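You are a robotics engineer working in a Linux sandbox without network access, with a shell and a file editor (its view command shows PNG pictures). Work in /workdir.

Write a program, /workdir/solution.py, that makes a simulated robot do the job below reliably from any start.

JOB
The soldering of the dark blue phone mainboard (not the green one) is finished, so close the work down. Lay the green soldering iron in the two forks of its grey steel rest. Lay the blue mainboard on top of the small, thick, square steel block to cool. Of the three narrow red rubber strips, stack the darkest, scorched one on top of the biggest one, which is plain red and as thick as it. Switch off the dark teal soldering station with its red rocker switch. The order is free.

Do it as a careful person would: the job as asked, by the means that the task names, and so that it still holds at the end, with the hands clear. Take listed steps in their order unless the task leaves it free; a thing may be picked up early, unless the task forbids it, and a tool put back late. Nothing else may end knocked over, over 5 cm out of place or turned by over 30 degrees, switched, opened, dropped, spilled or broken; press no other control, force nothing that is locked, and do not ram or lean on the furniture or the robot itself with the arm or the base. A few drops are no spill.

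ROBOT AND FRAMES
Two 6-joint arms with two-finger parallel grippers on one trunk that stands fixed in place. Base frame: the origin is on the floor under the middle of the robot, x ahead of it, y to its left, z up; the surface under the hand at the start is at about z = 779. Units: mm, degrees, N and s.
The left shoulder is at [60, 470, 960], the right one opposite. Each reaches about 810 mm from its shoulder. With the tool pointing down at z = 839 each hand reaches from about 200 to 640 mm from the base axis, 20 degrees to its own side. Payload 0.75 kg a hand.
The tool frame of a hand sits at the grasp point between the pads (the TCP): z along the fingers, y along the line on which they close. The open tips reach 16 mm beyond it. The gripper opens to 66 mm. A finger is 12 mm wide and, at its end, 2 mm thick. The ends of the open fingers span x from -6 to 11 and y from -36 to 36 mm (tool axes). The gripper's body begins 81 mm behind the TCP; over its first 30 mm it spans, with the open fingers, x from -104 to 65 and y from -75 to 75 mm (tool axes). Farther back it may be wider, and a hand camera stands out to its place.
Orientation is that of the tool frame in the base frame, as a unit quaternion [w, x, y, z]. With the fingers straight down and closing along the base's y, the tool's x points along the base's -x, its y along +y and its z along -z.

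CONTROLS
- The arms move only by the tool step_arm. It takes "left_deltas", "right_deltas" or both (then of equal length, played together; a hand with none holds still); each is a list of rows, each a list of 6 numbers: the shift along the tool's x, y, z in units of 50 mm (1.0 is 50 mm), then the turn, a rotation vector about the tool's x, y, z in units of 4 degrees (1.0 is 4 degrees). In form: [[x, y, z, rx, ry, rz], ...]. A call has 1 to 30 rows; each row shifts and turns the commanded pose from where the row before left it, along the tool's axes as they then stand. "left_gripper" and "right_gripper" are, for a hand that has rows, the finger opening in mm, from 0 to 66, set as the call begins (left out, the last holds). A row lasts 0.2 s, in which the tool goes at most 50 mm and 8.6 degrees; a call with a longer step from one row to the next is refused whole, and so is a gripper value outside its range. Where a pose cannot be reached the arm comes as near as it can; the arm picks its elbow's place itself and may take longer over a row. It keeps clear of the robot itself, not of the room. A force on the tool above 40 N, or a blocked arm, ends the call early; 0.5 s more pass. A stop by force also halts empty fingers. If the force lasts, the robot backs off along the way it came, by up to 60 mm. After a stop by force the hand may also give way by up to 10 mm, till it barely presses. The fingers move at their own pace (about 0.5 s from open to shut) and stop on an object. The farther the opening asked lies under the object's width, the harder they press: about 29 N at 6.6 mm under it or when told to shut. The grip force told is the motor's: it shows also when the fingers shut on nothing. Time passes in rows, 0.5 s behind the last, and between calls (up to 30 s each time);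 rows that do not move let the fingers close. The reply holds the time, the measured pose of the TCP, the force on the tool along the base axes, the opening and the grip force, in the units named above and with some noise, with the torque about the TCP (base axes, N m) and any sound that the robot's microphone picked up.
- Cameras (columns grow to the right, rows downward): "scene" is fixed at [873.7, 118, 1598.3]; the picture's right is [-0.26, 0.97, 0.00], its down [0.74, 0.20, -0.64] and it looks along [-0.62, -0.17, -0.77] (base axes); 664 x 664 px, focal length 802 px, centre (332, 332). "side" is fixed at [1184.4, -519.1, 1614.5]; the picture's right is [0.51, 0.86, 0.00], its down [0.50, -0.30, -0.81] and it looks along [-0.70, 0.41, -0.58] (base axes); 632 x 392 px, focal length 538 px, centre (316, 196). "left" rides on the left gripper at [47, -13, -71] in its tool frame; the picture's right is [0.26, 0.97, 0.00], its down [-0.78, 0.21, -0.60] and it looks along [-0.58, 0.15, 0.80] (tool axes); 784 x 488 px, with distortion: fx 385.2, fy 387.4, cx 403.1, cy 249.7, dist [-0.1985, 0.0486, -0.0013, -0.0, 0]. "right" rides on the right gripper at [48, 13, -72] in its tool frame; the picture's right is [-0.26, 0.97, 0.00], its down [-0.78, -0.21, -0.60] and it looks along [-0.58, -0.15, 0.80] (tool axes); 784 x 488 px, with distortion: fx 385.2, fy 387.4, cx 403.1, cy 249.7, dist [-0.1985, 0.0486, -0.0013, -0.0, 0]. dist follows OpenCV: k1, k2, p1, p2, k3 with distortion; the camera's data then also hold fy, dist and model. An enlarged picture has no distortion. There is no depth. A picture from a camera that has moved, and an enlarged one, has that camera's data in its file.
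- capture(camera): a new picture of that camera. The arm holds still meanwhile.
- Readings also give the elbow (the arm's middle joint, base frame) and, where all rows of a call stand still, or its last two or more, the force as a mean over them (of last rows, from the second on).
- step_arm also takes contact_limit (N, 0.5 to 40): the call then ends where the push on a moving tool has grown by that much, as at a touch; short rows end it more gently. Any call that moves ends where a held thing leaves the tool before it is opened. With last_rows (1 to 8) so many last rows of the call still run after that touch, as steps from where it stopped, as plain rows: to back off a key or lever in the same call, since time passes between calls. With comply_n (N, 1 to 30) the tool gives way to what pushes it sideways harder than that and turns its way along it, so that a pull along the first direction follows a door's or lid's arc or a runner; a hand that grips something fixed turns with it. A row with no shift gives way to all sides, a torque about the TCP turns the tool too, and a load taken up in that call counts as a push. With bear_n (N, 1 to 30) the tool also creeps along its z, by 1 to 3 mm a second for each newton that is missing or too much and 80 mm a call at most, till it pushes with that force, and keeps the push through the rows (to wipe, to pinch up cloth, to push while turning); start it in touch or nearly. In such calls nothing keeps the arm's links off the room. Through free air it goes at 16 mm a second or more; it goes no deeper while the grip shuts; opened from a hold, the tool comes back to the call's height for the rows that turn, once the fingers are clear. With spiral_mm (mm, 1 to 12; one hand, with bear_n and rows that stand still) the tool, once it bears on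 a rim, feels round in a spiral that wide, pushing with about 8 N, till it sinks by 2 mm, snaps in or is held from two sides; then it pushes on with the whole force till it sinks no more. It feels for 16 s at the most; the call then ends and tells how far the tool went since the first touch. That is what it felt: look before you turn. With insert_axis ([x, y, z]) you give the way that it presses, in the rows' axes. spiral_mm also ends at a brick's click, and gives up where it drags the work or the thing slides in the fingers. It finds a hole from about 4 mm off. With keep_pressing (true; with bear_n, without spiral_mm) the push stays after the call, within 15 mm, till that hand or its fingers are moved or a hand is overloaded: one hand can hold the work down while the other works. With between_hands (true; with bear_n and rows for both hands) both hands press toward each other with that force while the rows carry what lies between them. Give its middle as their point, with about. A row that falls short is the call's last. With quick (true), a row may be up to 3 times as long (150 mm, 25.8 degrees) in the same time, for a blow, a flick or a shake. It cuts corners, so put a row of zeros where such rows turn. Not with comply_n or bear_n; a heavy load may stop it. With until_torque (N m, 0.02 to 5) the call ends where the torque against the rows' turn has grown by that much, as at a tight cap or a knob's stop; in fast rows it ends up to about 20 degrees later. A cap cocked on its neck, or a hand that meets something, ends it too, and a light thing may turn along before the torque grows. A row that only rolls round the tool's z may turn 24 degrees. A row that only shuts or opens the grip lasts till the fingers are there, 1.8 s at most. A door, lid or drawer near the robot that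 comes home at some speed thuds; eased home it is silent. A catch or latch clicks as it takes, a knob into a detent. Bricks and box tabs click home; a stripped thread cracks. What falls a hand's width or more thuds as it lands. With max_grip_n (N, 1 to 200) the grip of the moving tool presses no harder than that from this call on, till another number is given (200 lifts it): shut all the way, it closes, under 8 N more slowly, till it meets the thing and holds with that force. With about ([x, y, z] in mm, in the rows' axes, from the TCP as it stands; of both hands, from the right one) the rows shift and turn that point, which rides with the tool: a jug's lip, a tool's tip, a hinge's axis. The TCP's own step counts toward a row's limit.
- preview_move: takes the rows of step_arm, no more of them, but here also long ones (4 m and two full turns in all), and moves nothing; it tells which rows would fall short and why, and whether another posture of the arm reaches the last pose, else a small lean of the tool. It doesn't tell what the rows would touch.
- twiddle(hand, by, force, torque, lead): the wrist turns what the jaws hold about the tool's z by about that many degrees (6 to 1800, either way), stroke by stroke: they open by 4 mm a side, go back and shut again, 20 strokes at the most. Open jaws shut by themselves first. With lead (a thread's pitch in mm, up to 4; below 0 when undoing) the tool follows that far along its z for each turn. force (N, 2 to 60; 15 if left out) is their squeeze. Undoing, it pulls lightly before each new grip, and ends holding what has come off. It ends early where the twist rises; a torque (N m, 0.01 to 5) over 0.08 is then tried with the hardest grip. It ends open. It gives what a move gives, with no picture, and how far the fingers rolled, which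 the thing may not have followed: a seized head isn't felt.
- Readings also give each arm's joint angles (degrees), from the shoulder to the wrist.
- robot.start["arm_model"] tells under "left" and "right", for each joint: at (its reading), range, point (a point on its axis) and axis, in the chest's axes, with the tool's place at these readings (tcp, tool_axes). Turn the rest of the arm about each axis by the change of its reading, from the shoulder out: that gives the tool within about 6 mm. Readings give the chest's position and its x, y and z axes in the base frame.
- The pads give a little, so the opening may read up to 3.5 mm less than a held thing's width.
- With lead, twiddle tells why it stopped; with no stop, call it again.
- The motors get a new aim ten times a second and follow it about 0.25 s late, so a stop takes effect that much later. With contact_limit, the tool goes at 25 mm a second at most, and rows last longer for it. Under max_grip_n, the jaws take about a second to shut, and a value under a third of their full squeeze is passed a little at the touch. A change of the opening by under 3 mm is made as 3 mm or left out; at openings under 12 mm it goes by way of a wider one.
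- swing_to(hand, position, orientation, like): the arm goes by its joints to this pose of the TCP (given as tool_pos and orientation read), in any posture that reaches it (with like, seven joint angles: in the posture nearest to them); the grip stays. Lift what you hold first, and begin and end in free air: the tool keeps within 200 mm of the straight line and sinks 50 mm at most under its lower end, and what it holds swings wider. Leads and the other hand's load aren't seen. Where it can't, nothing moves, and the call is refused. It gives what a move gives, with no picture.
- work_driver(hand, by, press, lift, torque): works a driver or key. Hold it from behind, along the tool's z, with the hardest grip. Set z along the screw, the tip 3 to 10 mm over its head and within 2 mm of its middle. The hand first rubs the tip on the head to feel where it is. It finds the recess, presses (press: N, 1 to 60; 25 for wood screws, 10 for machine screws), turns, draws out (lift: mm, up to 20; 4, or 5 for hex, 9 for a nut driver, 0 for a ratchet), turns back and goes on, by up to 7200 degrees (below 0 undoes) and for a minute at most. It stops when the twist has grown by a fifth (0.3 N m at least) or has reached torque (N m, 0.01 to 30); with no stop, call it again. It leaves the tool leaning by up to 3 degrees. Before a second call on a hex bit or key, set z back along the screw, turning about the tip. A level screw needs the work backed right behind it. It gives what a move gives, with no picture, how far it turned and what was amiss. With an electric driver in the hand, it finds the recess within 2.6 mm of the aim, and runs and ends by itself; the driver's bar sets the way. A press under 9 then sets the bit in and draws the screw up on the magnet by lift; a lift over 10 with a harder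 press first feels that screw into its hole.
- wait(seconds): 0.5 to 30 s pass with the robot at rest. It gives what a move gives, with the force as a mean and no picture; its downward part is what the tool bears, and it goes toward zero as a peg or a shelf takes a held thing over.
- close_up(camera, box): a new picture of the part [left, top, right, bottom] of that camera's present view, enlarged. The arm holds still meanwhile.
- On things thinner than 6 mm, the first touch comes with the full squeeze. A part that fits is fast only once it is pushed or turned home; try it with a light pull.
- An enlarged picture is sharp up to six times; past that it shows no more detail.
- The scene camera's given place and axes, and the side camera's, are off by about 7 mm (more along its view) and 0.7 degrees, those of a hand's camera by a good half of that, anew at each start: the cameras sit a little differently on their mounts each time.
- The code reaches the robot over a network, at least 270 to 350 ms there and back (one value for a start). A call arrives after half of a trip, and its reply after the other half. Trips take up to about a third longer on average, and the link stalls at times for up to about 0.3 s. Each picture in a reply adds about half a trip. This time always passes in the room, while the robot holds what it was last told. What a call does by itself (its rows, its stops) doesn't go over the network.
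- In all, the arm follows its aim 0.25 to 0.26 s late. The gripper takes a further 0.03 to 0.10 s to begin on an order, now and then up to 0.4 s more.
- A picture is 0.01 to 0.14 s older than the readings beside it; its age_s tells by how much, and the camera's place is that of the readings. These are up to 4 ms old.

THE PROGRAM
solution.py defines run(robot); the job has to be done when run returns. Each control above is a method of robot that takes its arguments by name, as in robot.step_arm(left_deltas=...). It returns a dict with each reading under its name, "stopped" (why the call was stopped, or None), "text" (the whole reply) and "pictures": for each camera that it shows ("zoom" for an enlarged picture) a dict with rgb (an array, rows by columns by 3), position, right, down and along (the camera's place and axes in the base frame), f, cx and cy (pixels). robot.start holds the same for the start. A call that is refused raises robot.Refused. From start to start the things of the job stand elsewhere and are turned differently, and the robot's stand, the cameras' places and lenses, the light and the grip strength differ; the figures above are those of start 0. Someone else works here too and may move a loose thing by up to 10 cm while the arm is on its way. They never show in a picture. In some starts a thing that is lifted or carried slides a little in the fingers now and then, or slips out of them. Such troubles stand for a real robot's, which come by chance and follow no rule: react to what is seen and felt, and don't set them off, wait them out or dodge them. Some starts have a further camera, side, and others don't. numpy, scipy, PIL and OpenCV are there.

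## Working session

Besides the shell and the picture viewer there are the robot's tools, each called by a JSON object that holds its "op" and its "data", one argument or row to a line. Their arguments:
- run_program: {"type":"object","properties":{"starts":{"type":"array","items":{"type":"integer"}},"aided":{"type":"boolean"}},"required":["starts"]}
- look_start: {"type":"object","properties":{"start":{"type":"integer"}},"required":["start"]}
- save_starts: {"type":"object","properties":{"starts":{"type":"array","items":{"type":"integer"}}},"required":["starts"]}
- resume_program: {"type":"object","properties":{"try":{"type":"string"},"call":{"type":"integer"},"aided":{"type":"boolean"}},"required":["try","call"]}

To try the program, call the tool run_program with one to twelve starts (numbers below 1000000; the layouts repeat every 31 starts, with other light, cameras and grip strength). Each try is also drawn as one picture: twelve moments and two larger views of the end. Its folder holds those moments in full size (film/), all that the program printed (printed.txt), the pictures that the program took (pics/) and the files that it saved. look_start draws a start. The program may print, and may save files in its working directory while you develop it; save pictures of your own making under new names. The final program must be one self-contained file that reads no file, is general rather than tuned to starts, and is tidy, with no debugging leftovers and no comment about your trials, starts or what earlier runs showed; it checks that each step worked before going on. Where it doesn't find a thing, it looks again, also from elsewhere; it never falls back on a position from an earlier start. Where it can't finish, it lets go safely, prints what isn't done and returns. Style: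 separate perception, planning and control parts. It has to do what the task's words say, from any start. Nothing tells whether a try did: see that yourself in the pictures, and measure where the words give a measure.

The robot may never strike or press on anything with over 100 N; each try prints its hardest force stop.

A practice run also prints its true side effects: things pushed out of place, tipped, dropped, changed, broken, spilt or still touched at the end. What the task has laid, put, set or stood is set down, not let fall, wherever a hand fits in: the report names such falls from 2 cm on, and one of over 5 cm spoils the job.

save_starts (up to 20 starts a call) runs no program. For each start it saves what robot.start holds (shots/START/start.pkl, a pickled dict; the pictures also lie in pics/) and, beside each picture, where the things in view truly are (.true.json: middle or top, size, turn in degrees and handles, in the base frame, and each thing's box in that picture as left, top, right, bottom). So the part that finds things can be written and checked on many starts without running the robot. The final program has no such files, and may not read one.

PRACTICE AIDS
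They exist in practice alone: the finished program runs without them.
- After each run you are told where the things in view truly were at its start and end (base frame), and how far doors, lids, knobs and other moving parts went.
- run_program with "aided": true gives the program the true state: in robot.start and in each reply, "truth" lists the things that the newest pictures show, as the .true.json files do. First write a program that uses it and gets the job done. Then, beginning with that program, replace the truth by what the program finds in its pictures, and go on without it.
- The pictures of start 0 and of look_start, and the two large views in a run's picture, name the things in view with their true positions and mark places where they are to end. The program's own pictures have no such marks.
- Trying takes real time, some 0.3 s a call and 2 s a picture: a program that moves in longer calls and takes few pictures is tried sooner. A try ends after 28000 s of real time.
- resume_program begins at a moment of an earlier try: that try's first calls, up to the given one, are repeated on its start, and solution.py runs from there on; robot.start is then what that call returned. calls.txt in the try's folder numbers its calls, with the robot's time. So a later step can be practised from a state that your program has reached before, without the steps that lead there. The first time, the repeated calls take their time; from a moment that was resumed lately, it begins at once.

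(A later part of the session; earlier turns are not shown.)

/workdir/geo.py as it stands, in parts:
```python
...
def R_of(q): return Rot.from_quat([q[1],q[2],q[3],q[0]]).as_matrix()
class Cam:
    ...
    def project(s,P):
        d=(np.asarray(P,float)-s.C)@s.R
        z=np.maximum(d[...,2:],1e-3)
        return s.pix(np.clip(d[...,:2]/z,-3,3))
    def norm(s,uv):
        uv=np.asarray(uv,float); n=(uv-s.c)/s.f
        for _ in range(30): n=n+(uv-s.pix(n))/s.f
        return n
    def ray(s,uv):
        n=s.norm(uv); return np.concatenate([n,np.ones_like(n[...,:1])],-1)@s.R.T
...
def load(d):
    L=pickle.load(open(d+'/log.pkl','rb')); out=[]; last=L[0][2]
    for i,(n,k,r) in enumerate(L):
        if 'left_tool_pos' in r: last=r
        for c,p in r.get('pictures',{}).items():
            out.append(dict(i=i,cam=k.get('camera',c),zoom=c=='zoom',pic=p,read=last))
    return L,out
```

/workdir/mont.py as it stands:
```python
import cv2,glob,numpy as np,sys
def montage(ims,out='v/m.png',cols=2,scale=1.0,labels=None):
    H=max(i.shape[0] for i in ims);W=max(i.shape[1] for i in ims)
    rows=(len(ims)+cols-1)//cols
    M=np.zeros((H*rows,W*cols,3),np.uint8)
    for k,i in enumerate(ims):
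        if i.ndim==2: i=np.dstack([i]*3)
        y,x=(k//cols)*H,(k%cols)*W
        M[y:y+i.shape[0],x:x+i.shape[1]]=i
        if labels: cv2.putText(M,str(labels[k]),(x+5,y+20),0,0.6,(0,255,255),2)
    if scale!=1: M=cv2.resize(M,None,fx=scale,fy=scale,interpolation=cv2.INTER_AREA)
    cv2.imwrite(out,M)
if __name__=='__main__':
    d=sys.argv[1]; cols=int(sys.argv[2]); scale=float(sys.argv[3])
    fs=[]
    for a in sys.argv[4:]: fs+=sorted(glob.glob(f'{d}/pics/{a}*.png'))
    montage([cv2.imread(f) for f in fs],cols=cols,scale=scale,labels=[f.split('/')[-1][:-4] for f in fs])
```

View /workdir/v/m.png

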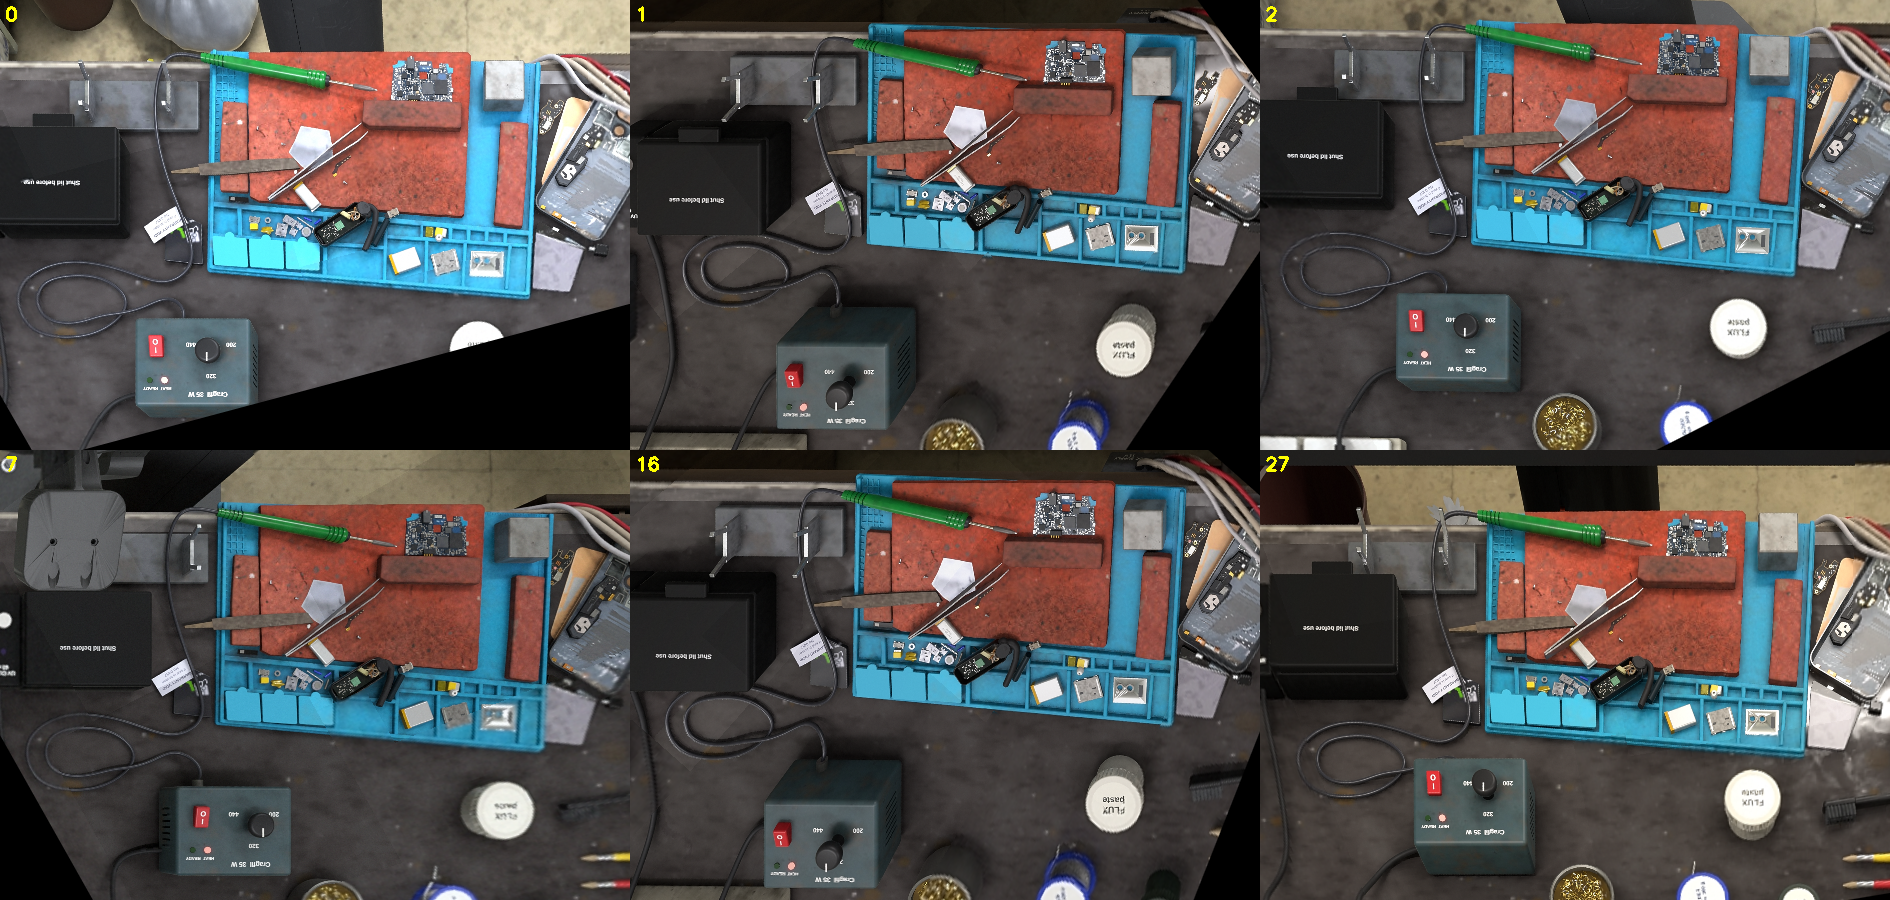

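```bash
cd /workdir; python3 -c "
from geo import *
L,P=load('runs/005_start2')
ims=[]
for i in [43,45,53,59]:
    p=[p for p in P if p['i']==i][0]; print(p['read']['left_grip_width'])
    im=(255*(p['pic']['rgb']/255.)**0.55).astype('u1')[:,:,::-1].copy()
    for x in range(0,784,50): cv2.line(im,(x,0),(x,6),(0,255,255)); cv2.putText(im,str(x),(x,16),0,0.33,(0,255,255))
    for y in range(0,488,50): cv2.line(im,(0,y),(6,y),(0,255,255)); cv2.putText(im,str(y),(8,y+4),0,0.33,(0,255,255))
    ims.append(im)
montage(ims,cols=2)
# tool-frame camera in each start
for s in [0,1,2]:
  d=pickle.load(open(f'shots/{s}/start.pkl','rb'))
  for h in ['left','right']:
    c=Cam(d['pictures'][h]); R=R_of(d[h+'_orientation']); print(h,R.T@(c.C-d[h+'_tool_pos']),np.round(Rot.from_matrix(R.T@c.R).as_rotvec(degrees=True),2),c.f,c.c,c.dist)
"
```

```text
66.0
45.1
45.1
28.1
left [ 46.62307942 -12.8358941  -70.42647434] [-31.24 -23.96  72.44] [385.2 387.4] [403.1 249.7] [-0.1985  0.0486 -0.0013 -0.      0.    ]
right [ 47.69067237  12.27331907 -72.63618525] [-25.6  -33.39 100.81] [385.2 387.4] [403.1 249.7] [-0.1985  0.0486 -0.0013 -0.      0.    ]
left [ 48.05113147 -13.26205599 -72.09838164] [-31.05 -24.04  72.41] [385.2 387.4] [403.1 249.7] [-0.1985  0.0486 -0.0013 -0.      0.    ]
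right [ 48.35633164  11.81570898 -72.41183751] [-25.57 -33.52 100.8 ] [385.2 387.4] [403.1 249.7] [-0.1985  0.0486 -0.0013 -0.      0.    ]
left [ 48.00839071 -13.66834331 -72.65301654] [-31.19 -23.89  72.39] [385.2 387.4] [403.1 249.7] [-0.1985  0.0486 -0.0013 -0.      0.    ]
right [ 48.25578986  12.07025565 -72.44002812] [-25.68 -33.42 100.78] [385.2 387.4] [403.1 249.7] [-0.1985  0.0486 -0.0013 -0.      0.    ]
```

View /workdir/v/m.png

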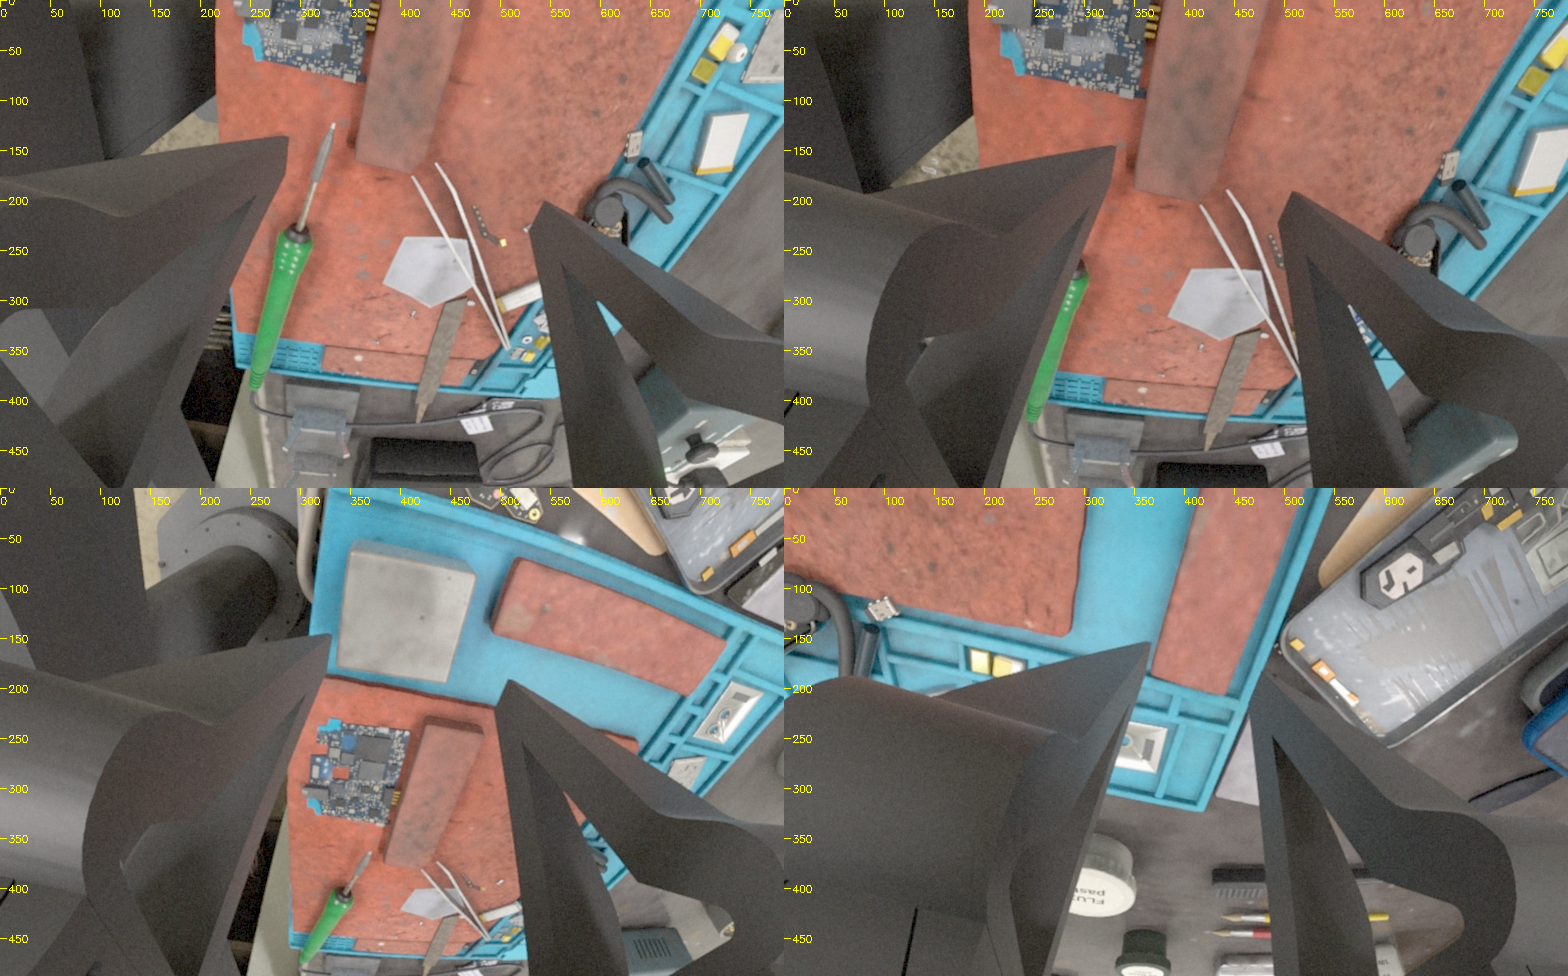

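```bash
cd /workdir; python3 -c "
from geo import *
ims=[]
for s in [0,1,27]:
  L,P=load(f'runs/005_start{s}')
  for h in ['left','right']:
    Q=[p for p in P if p['cam']==h and p['read'][h+'_grip_width']>65]
    for p in Q[::3]:
        c=Cam(p['pic']); d=p['read']; R=R_of(d[h+'_orientation']); print(s,h,np.round(R.T@(c.C-d[h+'_tool_pos']),1),np.round(Rot.from_matrix(R.T@c.R).as_rotvec(degrees=True),2),p['pic']['age_s'])
    m=np.max([p['pic']['rgb'].max(2) for p in Q[:4]],0)
    ims.append(m)
montage(ims,cols=2)
"
```

```text
0 left [ 46.6 -12.8 -70.4] [-31.24 -23.96  72.44] 0.04
0 left [ 46.9 -12.2 -70.6] [-31.21 -24.02  72.48] 0.025
0 left [ 46.9 -11.9 -70.2] [-31.17 -24.02  72.47] 0.034
0 right [ 47.7  12.3 -72.6] [-25.6  -33.39 100.81] 0.026
0 right [ 48.3  11.8 -72.5] [-25.82 -33.44 100.72] 0.042
0 right [ 49.1  12.7 -72.3] [-25.77 -33.45 100.7 ] 0.043
0 right [ 48.1  11.9 -71.8] [-25.7  -33.37 100.83] 0.048
1 left [ 48.1 -13.3 -72.1] [-31.05 -24.04  72.41] 0.107
1 left [ 47.6 -12.6 -72.4] [-31.13 -24.1   72.48] 0.123
1 left [ 47.6 -12.7 -72.3] [-31.13 -24.1   72.47] 0.115
1 right [ 48.4  11.8 -72.4] [-25.57 -33.52 100.8 ] 0.134
1 right [ 48.4  11.6 -72.6] [-25.51 -33.31 100.93] 0.134
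1 right [ 49.5  13.1 -72.5] [-25.68 -33.14 100.88] 0.125
1 right [ 48.7  11.7 -72.6] [-25.57 -33.34 100.85] 0.138
27 left [ 48.1 -13.4 -72.4] [-31.12 -23.9   72.5 ] 0.03
27 left [ 47.7 -12.3 -72.3] [-31.2  -23.94  72.47] 0.018
27 left [ 47.8 -12.6 -72.1] [-31.12 -23.97  72.45] 0.046
27 right [ 48.3  11.7 -72.6] [-25.63 -33.39 100.75] 0.021
27 right [ 48.3  12.  -72.5] [-25.71 -33.42 100.73] 0.025
27 right [ 49.2  12.8 -72.2] [-25.63 -33.4  100.77] 0.042
27 right [ 48.5  11.6 -72.4] [-25.69 -33.25 100.76] 0.049
```

View /workdir/v/m.png

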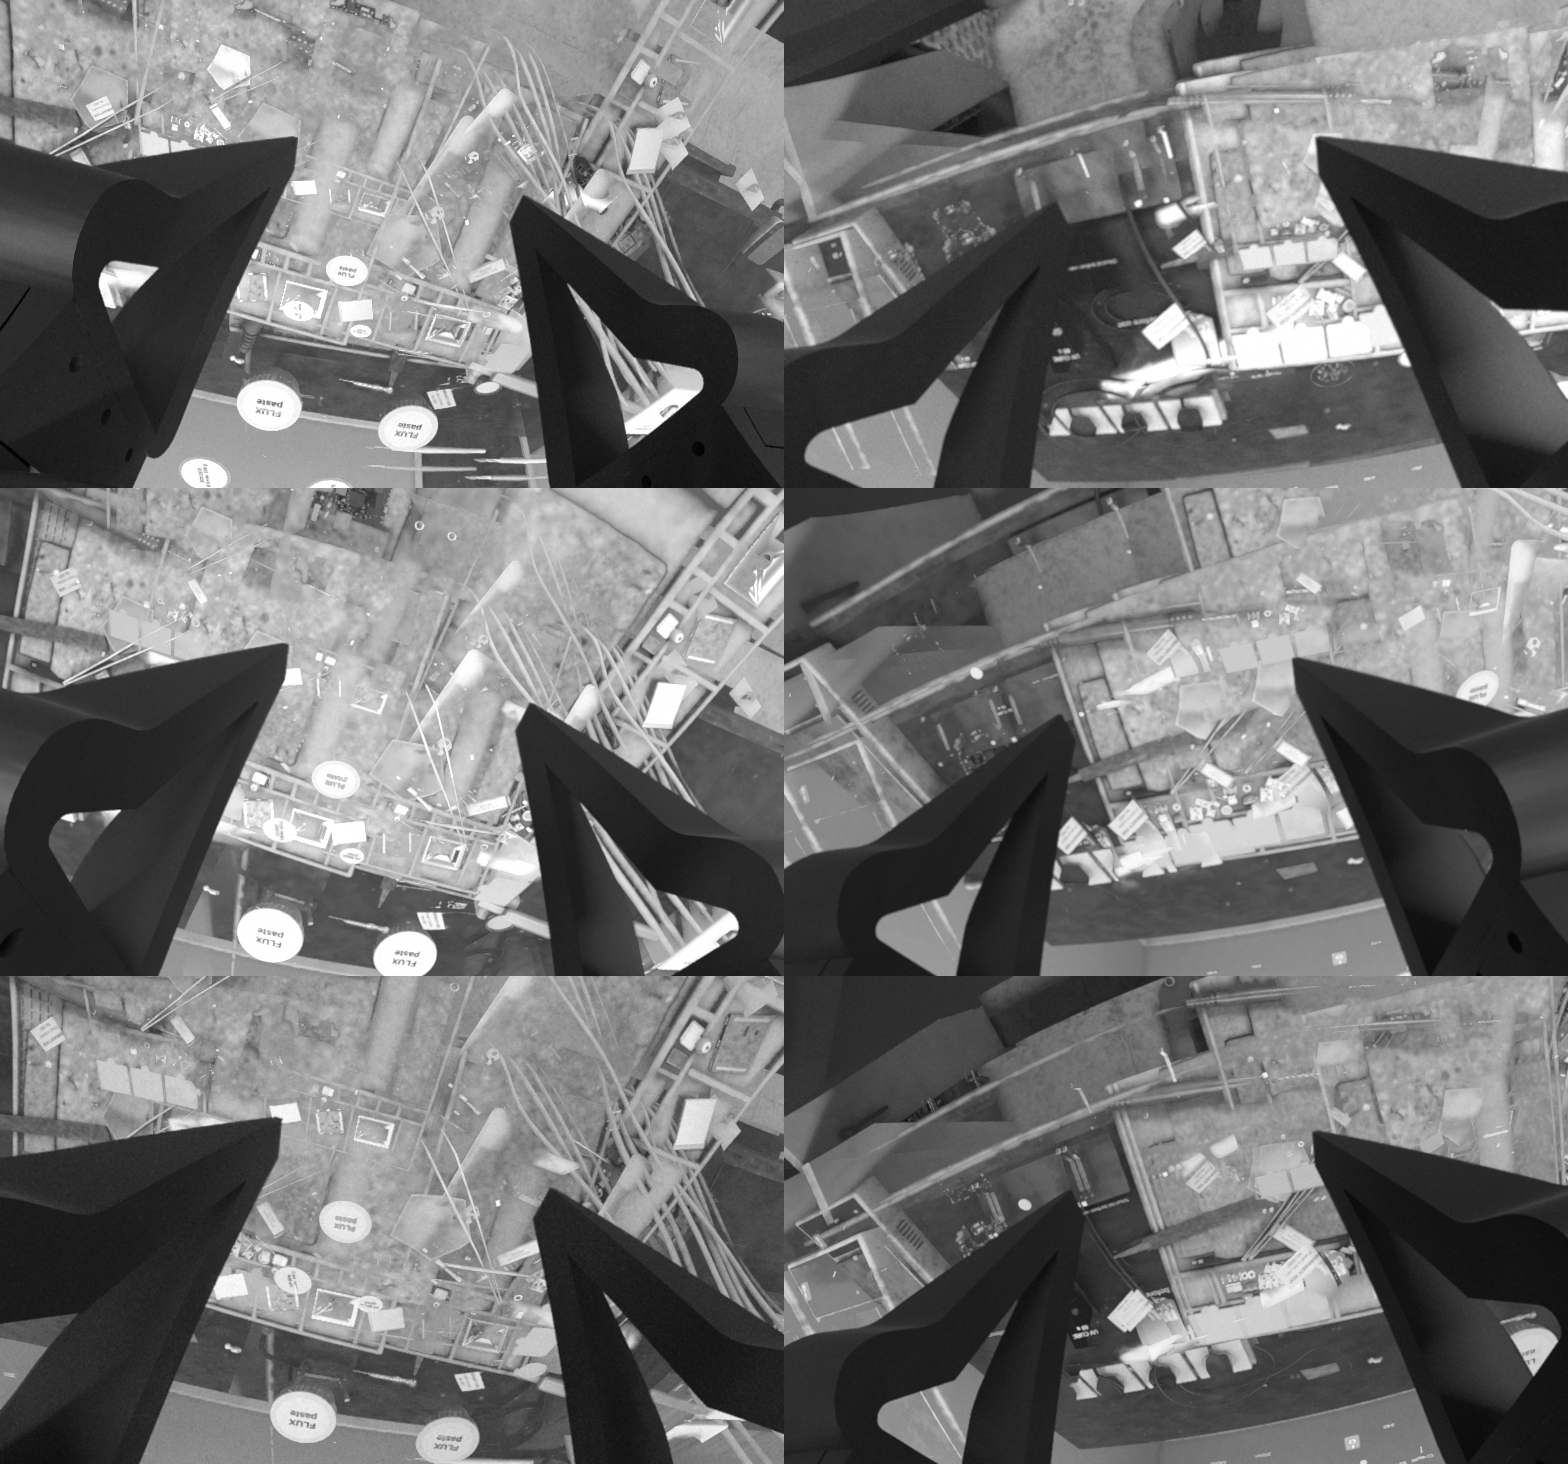

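```bash
cd /workdir; cat > fing.py <<'EOF'
from geo import *
from scipy.optimize import least_squares
from scipy.ndimage import map_coordinates
import copy
def toolcam(p,h,read):
    c=Cam(p); R=R_of(read[h+'_orientation']); c.C=R.T@(c.C-read[h+'_tool_pos']); c.R=R.T@c.R; return c
def moved(c,e):
    k=copy.copy(c); k.C=c.C+e[:3]; k.R=Rot.from_rotvec(e[3:6],degrees=True).as_matrix()@c.R; return k
def verts(m,w,s):
    x1,x2,t,xe,ye,xi,yi,z2=m
    return np.array([[xe,s*(w/2+ye),-12],[x1,s*(w/2+t),16],[x2,s*(w/2+t),z2],[xi,s*(w/2+yi),-30]])
def line_res(c,V,k,uv):
    n=np.cross(V[k]-c.C,V[k+1]-c.C); n/=np.linalg.norm(n); r=c.ray(uv); r/=np.linalg.norm(r,axis=-1,keepdims=True)
    return 385*r@n
if __name__=='__main__':
    L,P=load('runs/005_start2'); p=[p for p in P if p['i']==43][0]; c0=toolcam(p['pic'],'left',p['read'])
    D=[(66,-1,0,[(288,136),(130,158)]),(45,-1,0,[(331,146),(100,189)]),(28,-1,0,[(366,154),(160,207)]),(66,1,0,[(544,201),(700,298)]),(45,1,0,[(509,191),(640,285)]),
       (66,-1,2,[(287,170),(182,410)]),(45,-1,2,[(329,180),(215,488)]),(66,1,2,[(529,232),(570,488)]),(45,1,2,[(495,222),(524,488)]),
       (66,-1,1,[(288,136),(287,170)]),(45,-1,1,[(331,146),(329,180)]),(66,1,1,[(544,201),(529,232)]),(45,1,1,[(509,191),(495,222)])]
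    def f(x):
        c=moved(c0,x[8:]); return np.concatenate([line_res(c,verts(x[:8],w,s),k,np.array(uv,float)) for w,s,k,uv in D]+[x[8:11]/4,x[11:]/.4,[(x[0]+x[1])/1,(x[7]-16)]])
    r=least_squares(f,[5,-5,0,15,10,-15,0,16]+[0]*6); print(np.round(r.x,2),np.round(r.fun,1))
EOF
python3 fing.py
```

```text
[  5.01  -4.84   0.18   9.64  14.38 -20.04   3.51  15.99  -5.47  -2.69
   1.24   0.4   -0.07  -0.43] [ 0.  -0.8 -0.1 -2.4 -0.5  1.5  0.1  3.   0.3 -5.6  0.1 -2.5 -1.5  1.4
 -0.1 -0.7 -0.7 -0.2  2.1 -0.8  2.1 -2.   0.9 -0.3  0.3 -0.2 -1.4 -0.7
  0.3  1.  -0.2 -1.1  0.2 -0. ]
```

```bash
cd /workdir; cat > fing2.py <<'EOF'
from fing import *
M0=np.array([5.0,-4.84,0.18,9.64,14.38,-20.04,3.51,16.0])
TS=[np.linspace(.2,.95,14),np.linspace(.2,.8,5),np.linspace(.06,.9,18)]
def samples(m,w):
    P=[];D=[];K=[];S=[]
    for s in(-1,1):
        V=verts(m,w,s)
        for k in range(3):
            for t in TS[k]: P.append(V[k]+t*(V[k+1]-V[k])); D.append((V[k+1]-V[k])*-s); K.append(k);S.append(s)
    D=np.array(D); return np.array(P),D/np.linalg.norm(D,axis=1,keepdims=True),np.array(K),np.array(S)
def look(img,uv): return map_coordinates(img,[uv[...,1],uv[...,0]],order=1,mode='nearest')
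def normals(c,P,D):
    uv=c.project(P); t=c.project(P+D*.1)-uv; t/=np.linalg.norm(t,axis=-1,keepdims=True); return uv,np.stack([t[...,1],-t[...,0]],-1)
def fit(c0,img,w,m=M0,e=None):
    P,D,K,S=samples(m,w); img=np.log(img.astype('f4')+8)
    if e is None:
        B=cv2.GaussianBlur(img,(0,0),2.5); _,n=normals(c0,P,D)
        G=np.stack(np.meshgrid(np.arange(-12,12.1,1),np.arange(-12,12.1,1),np.arange(-20,20.1,2)),-1).reshape(-1,3)@c0.R.T
        uv=c0.project(P[None]-G[:,None]); sc=np.clip(look(B,uv+4*n)-look(B,uv-4*n),-1,1).mean(1)
        e=np.r_[G[sc.argmax()],0,0,0]
    B=cv2.GaussianBlur(np.exp(img),(0,0),0.8)
    for rad in(8,4):
        uv,n=normals(moved(c0,e),P,D); ts=np.arange(-rad,rad+.01,.25)
        pr=uv[:,None]+ts[None,:,None]*n[:,None]
        g=look(B,pr+n[:,None])-look(B,pr-n[:,None]); dark=look(B,pr-3*n[:,None])
        j=(g/dark).argmax(1); q=pr[np.arange(len(j)),j]
        lo=np.abs(ts[None]-ts[j][:,None])<=1.5; j=(g*lo).argmax(1); q=pr[np.arange(len(j)),j]
        ok=((g/dark)[np.arange(len(j)),j]>.15)&(q[:,0]>4)&(q[:,0]<779)&(q[:,1]<483)
        rays=c0.norm(q)
        def f(e):
            c=moved(c0,e); return np.r_[res(c,P,D,rays)[ok]/.5,e[:3]/6,e[3:]/.45]
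        e=least_squares(f,e,loss='soft_l1').x
    return e,rays,ok,f(e)[:-6]*.5
def res(c,P,D,rays):
    n=np.cross(P-c.C,D); n/=np.linalg.norm(n,axis=1,keepdims=True); r=np.c_[rays,np.ones(len(rays))]@c.R.T
    return 385*(r*n).sum(1)/np.linalg.norm(r,axis=1)
if __name__=='__main__':
  obs=[];E=[]
  for s in [0,1,2,7,16,27]:
    L,P=load(f'runs/005_start{s}')
    for h in ['left','right']:
        Q=[p for p in P if p['cam']==h and p['read'][h+'_grip_width']>65]
        c0=toolcam(Q[0]['pic'],h,Q[0]['read']); img=np.max([p['pic']['rgb'].max(2) for p in Q],0)
        e,rays,ok,r=fit(c0,img,66); print(s,h,np.round(e,1),ok.sum(),r.std().round(2))
        obs.append((len(E),c0,66,rays,ok))
        for w in [45,28,40]:
            Q=[p for p in P if p['cam']==h and abs(p['read'][h+'_grip_width']-w)<1]
            if Q:
                img=np.max([p['pic']['rgb'].max(2) for p in Q],0); e2,rays,ok,r=fit(c0,img,w,e=e); obs.append((len(E),c0,w,rays,ok)); print('   ',w,np.round(e2,1),ok.sum(),r.std().round(2))
        E.append(e)
  def F(x):
    m=x[:8];EE=x[8:].reshape(-1,6); o=[]
    for i,c0,w,rays,ok in obs:
        P,D,_,_=samples(m,w); o.append(res(moved(c0,EE[i]),P,D,rays)[ok]/.5)
    return np.concatenate(o+[(EE/[5,5,5,.45,.45,.45]).ravel(),[(m[0]+m[1])/1]])
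  r=least_squares(F,np.r_[M0,np.ravel(E)],loss='soft_l1'); print(np.round(r.x[:8],2),np.median(np.abs(r.fun))*.5); print(np.round(r.x[8:].reshape(-1,6),1)); print(r.x[8:].reshape(-1,6).mean(0))
EOF
time python3 fing2.py
```

```text
0 left [ -0.9  -1.2 -14.5   0.6   0.9  -0.2] 74 0.39
    45 [ -1.7  -0.9 -14.8   0.7   1.4  -0.2] 74 0.38
    28 [ -1.5  -0.7 -14.4   0.9   1.2  -0.1] 74 0.61
0 right [-6.4 -0.4  1.8 -0.2  0.7  0. ] 73 0.44
    40 [-6.9 -0.6  1.3 -0.4  1.1 -0. ] 71 1.11
1 left [-1.9 -1.2 -3.8  0.1  1.5 -0.1] 74 0.45
    45 [-2.2 -0.7 -3.8  0.3  1.7  0.1] 74 0.47
    28 [-2.1 -0.8 -3.5  0.3  1.5  0.1] 74 0.85
1 right [ 2.9  4.6 -5.2 -0.8  1.1 -0.1] 74 0.38
    40 [ 2.6  5.1 -3.2 -0.2  0.8 -0.1] 74 1.53
2 left [-6.9 -0.6  0.5  0.5  0.6  0.2] 74 0.47
    45 [-7.4 -0.4  0.3  0.6  1.   0.2] 74 0.39
    28 [-7.5  0.3  0.3  1.   1.   0.5] 74 0.85
2 right [ 1.7  2.3 -5.4 -0.7  1.  -0.1] 74 0.43
    40 [ 1.2  1.7 -5.9 -1.2  1.3 -0.3] 74 1.21
7 left [-4.6  6.  -4.1 -0.2  0.7  0. ] 74 0.36
    45 [-5.1  5.9 -4.2 -0.2  1.  -0. ] 74 0.44
    28 [-5.4  6.  -4.1 -0.2  1.1 -0.1] 74 0.58
7 right [-6.2  1.7  4.3 -0.2  0.3 -0.5] 74 0.5
    40 [-6.8  1.1  4.  -0.7  0.7 -0.7] 74 0.55
16 left [-2.2  2.5 -1.2  0.3  0.8 -0.1] 74 0.49
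    45 [-2.6  2.5 -1.5  0.4  1.1 -0.1] 74 0.45
    28 [-3.3  2.7 -1.8  0.5  1.6 -0.1] 74 0.83
16 right [-5.8 -1.7 -0.1 -0.6  0.9  0.2] 74 0.45
    40 [-6.6 -1.7 -0.7 -0.7  1.5  0.2] 71 0.9
27 left [-7.9 -0.8  5.9  0.6  0.8 -0.5] 74 0.52
    45 [-8.3 -0.2  5.2  1.   1.3 -0.3] 74 0.49
    28 [-8.7 -0.   5.5  1.   1.5 -0.2] 74 0.74
27 right [ 0.1 -0.1 -2.7 -0.4  0.4 -0. ] 74 0.4
    40 [-0.8 -0.2 -3.6 -0.5  1.1 -0. ] 73 0.9
[  5.4   -5.08   0.    10.17  14.86 -21.05   4.44  15.39] 0.20127061976779573
[[  0.5  -2.4 -12.8   0.    0.1  -0.5]
 [ -5.4   0.5   3.1   0.3  -0.    0.3]
 [ -0.5  -2.3  -2.   -0.4   0.5  -0.3]
 [  4.2   6.3  -3.2   0.    0.1   0.4]
 [ -5.9  -1.6   2.   -0.1  -0.1  -0.1]
 [  3.    3.7  -3.8  -0.2   0.1   0.2]
 [ -3.2   5.5  -2.7  -0.5  -0.2  -0.1]
 [ -5.3   2.8   5.9   0.3  -0.5  -0.2]
 [ -1.    1.7   0.1  -0.1  -0.1  -0.3]
 [ -4.7  -0.7   1.3  -0.1   0.1   0.4]
 [ -7.   -1.8   7.2   0.    0.2  -0.8]
 [  1.3   1.   -1.3   0.1  -0.3   0.3]]
[-2.00040662  1.05020134 -0.51548725 -0.04276785 -0.02194917 -0.06695705]
real	0m10.999s
user	0m11.996s
sys	0m0.288s
```

```bash
cd /workdir; cat > kin.py <<'EOF'
from geo import *
class Kin:
    def __init__(s,m,chest):
        k=[i for i,a in enumerate(m['axis']) if np.any(a)]; s.k=k
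        s.q0=np.array(m['at'])[k]; s.ax=np.array(m['axis'])[k]; s.ax/=np.linalg.norm(s.ax,axis=1,keepdims=True); s.pt=np.array(m['point'])[k]+chest
        s.p0=np.array(m['tcp'])+chest; u,_,vt=np.linalg.svd(np.array(m['tool_axes']).T); s.R0=u@vt; s.lim=np.array(m['range'])[k]
    def fk(s,q):
        R=np.eye(3);t=np.zeros(3);A=[];Pn=[]
        for a,p,d in zip(s.ax,s.pt,np.radians(q-s.q0)):
            A.append(R@a);Pn.append(R@p+t); Q=Rot.from_rotvec(a*d).as_matrix(); t=t+R@(p-Q@p); R=R@Q
        p=R@s.p0+t; A=np.array(A); J=np.r_[np.cross(A,p-np.array(Pn)).T*np.pi/180,A.T]
        return p,R@s.R0,J
if __name__=='__main__':
    L,P=load('runs/005_start0'); st=L[0][2]
    for h in['left','right']:
        K=Kin(st['arm_model'][h],np.array([0,0,960.]))
        for p in P:
            if p['cam']!=h: continue
            r=p['read']; q=np.array(r[h+'_joint angles'])[K.k]; t,R,J=K.fk(q); c=Cam(p['pic'])
            print(h,p['i'],q,np.round(t-r[h+'_tool_pos'],1),np.round(Rot.from_matrix(R@R_of(r[h+'_orientation']).T).as_rotvec(degrees=True),1),np.round(R.T@(c.C-t),1))
EOF
python3 kin.py
```

```text
left 0 [49.9  5.5 79.4  0.  95.8 49.9] [-0.1  0.  -0.3] [0.1 0.1 0. ] [ 46.6 -12.7 -70.7]
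left 37 [ 31.   25.8  71.9  12.8 103.4  31.8] [-0.3  0.1  0.3] [-0. -0. -0.] [ 46.5 -12.9 -70.7]
left 39 [ 41.5  46.1  36.6  18.2 115.2  46.6] [ 0.  -0.1 -0.2] [-0.   0.1 -0. ] [ 46.7 -12.5 -71. ]
left 41 [ 50.8  29.6  80.6  -0.2  71.2 -38.8] [-0.   0.1  0.3] [-0.1  0.  -0. ] [ 46.8 -12.2 -70.3]
left 43 [ 51.1  32.   83.   -0.2  64.3 -38.8] [-0.4  0.1 -0.2] [ 0.   0.1 -0.1] [ 46.9 -12.3 -70.3]
left 45 [ 51.1  34.1  84.1   0.   61.2 -38.8] [-0.1  0.3 -0.1] [-0.   0.1 -0. ] [ 47.  -12.  -70.4]
left 47 [ 51.6  22.2  96.7  -0.2  61.9 -38.1] [0.2 0.2 0.2] [0.  0.  0.1] [ 46.9 -12.5 -70.6]
left 49 [ 51.7  24.4  99.7  -0.2  55.  -38.1] [-0.2 -0.3 -0.4] [-0.1  0.  -0. ] [ 47.1 -11.8 -70.7]
left 51 [ 43.3  12.8 110.7  -0.2  57.  -46.8] [ 0.3 -0.1 -0.2] [0. 0. 0.] [ 47.1 -12.6 -70.5]
left 53 [ 43.2  14.8 113.1  -0.2  51.2 -46.9] [ 0.2  0.  -0.3] [ 0. -0. -0.] [ 46.9 -12.  -70.3]
left 55 [ 34.7  21.3  95.6   0.1  62.7 -10.8] [ 0.3 -0.4 -0.2] [-0.1 -0.  -0. ] [ 46.8 -12.3 -70.7]
left 57 [32.7 26.1 89.7  0.2 64.1 31.9] [-0.  -0.3  0.4] [ 0. -0.  0.] [ 46.6 -12.6 -70.2]
left 59 [32.6 29.3 91.   0.2 59.2 32.1] [ 0.2  0.2 -0.3] [0.  0.1 0.1] [ 46.9 -13.  -70.7]
right 0 [61.1 21.3 61.5  0.  97.9 61.1] [ 0.1 -0.2  0.5] [-0.   0.1 -0. ] [ 47.9  12.4 -72.1]
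right 9 [ 37.9  29.8  65.4  15.9 104.1  39.1] [ 0.1 -0.1 -0.2] [-0.1  0.1 -0.1] [ 48.1  12.4 -72.8]
right 11 [ 46.   55.1  19.3  21.2 121.6  54.8] [-0.  -0.4  0.4] [-0.   0.1 -0.1] [ 48.3  13.1 -73.5]
right 13 [ 46.2  56.9  15.5  21.7 123.1  55.6] [-0.4  0.2 -0. ] [ 0.1 -0.1  0.1] [ 47.8  11.7 -72.8]
right 15 [ 51.8  21.9  92.7   0.3  66.5 -27. ] [0.3 0.2 0.3] [-0.  -0.1  0.1] [ 49.3  12.9 -72.2]
right 17 [ 52.   21.9  99.5   0.3  58.5 -27. ] [ 0.3 -0.1 -0.1] [-0.1  0.  -0. ] [ 49.   12.7 -72.8]
right 19 [ 52.1  23.5 100.8   0.2  54.9 -26.8] [-0.1 -0.2  0. ] [ 0.   0.  -0.1] [ 48.8  12.7 -72.3]
right 21 [ 52.2  19.4  97.6   0.1  64.6 -26.8] [ 0.  -0.2  0.1] [-0.   0.  -0.1] [ 48.6  12.2 -72.8]
right 23 [ 34.9   6.8 114.9   0.5  59.3 -55.3] [-0.1 -0.6 -0.5] [-0.   0.1  0.1] [ 48.6  12.8 -72.7]
right 25 [ 34.9   9.4 117.7   0.6  51.9 -55.4] [ 0.3  0.3 -0.2] [ 0.  -0.1 -0. ] [ 49.2  12.7 -72.6]
right 27 [ 34.8   6.9 115.5   0.5  58.9 -10.5] [0.3 0.2 0.4] [ 0.1 -0.  -0. ] [ 48.7  12.1 -72.4]
right 29 [27.7 25.4 73.6 -0.6 71.1  7.3] [-0.2  0.2 -0.7] [0.  0.1 0. ] [ 47.9  11.7 -72.4]
right 31 [24.1 28.8 82.2  4.5 44.  -8.5] [-0.4 -0.1 -0.8] [-0.   0.1 -0.1] [ 48.   11.9 -72.8]
right 33 [ 22.8  35.7  78.5   6.   41.6 -11. ] [-0.1  0.  -0. ] [-0. -0. -0.] [ 48.1  12.1 -72. ]
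```

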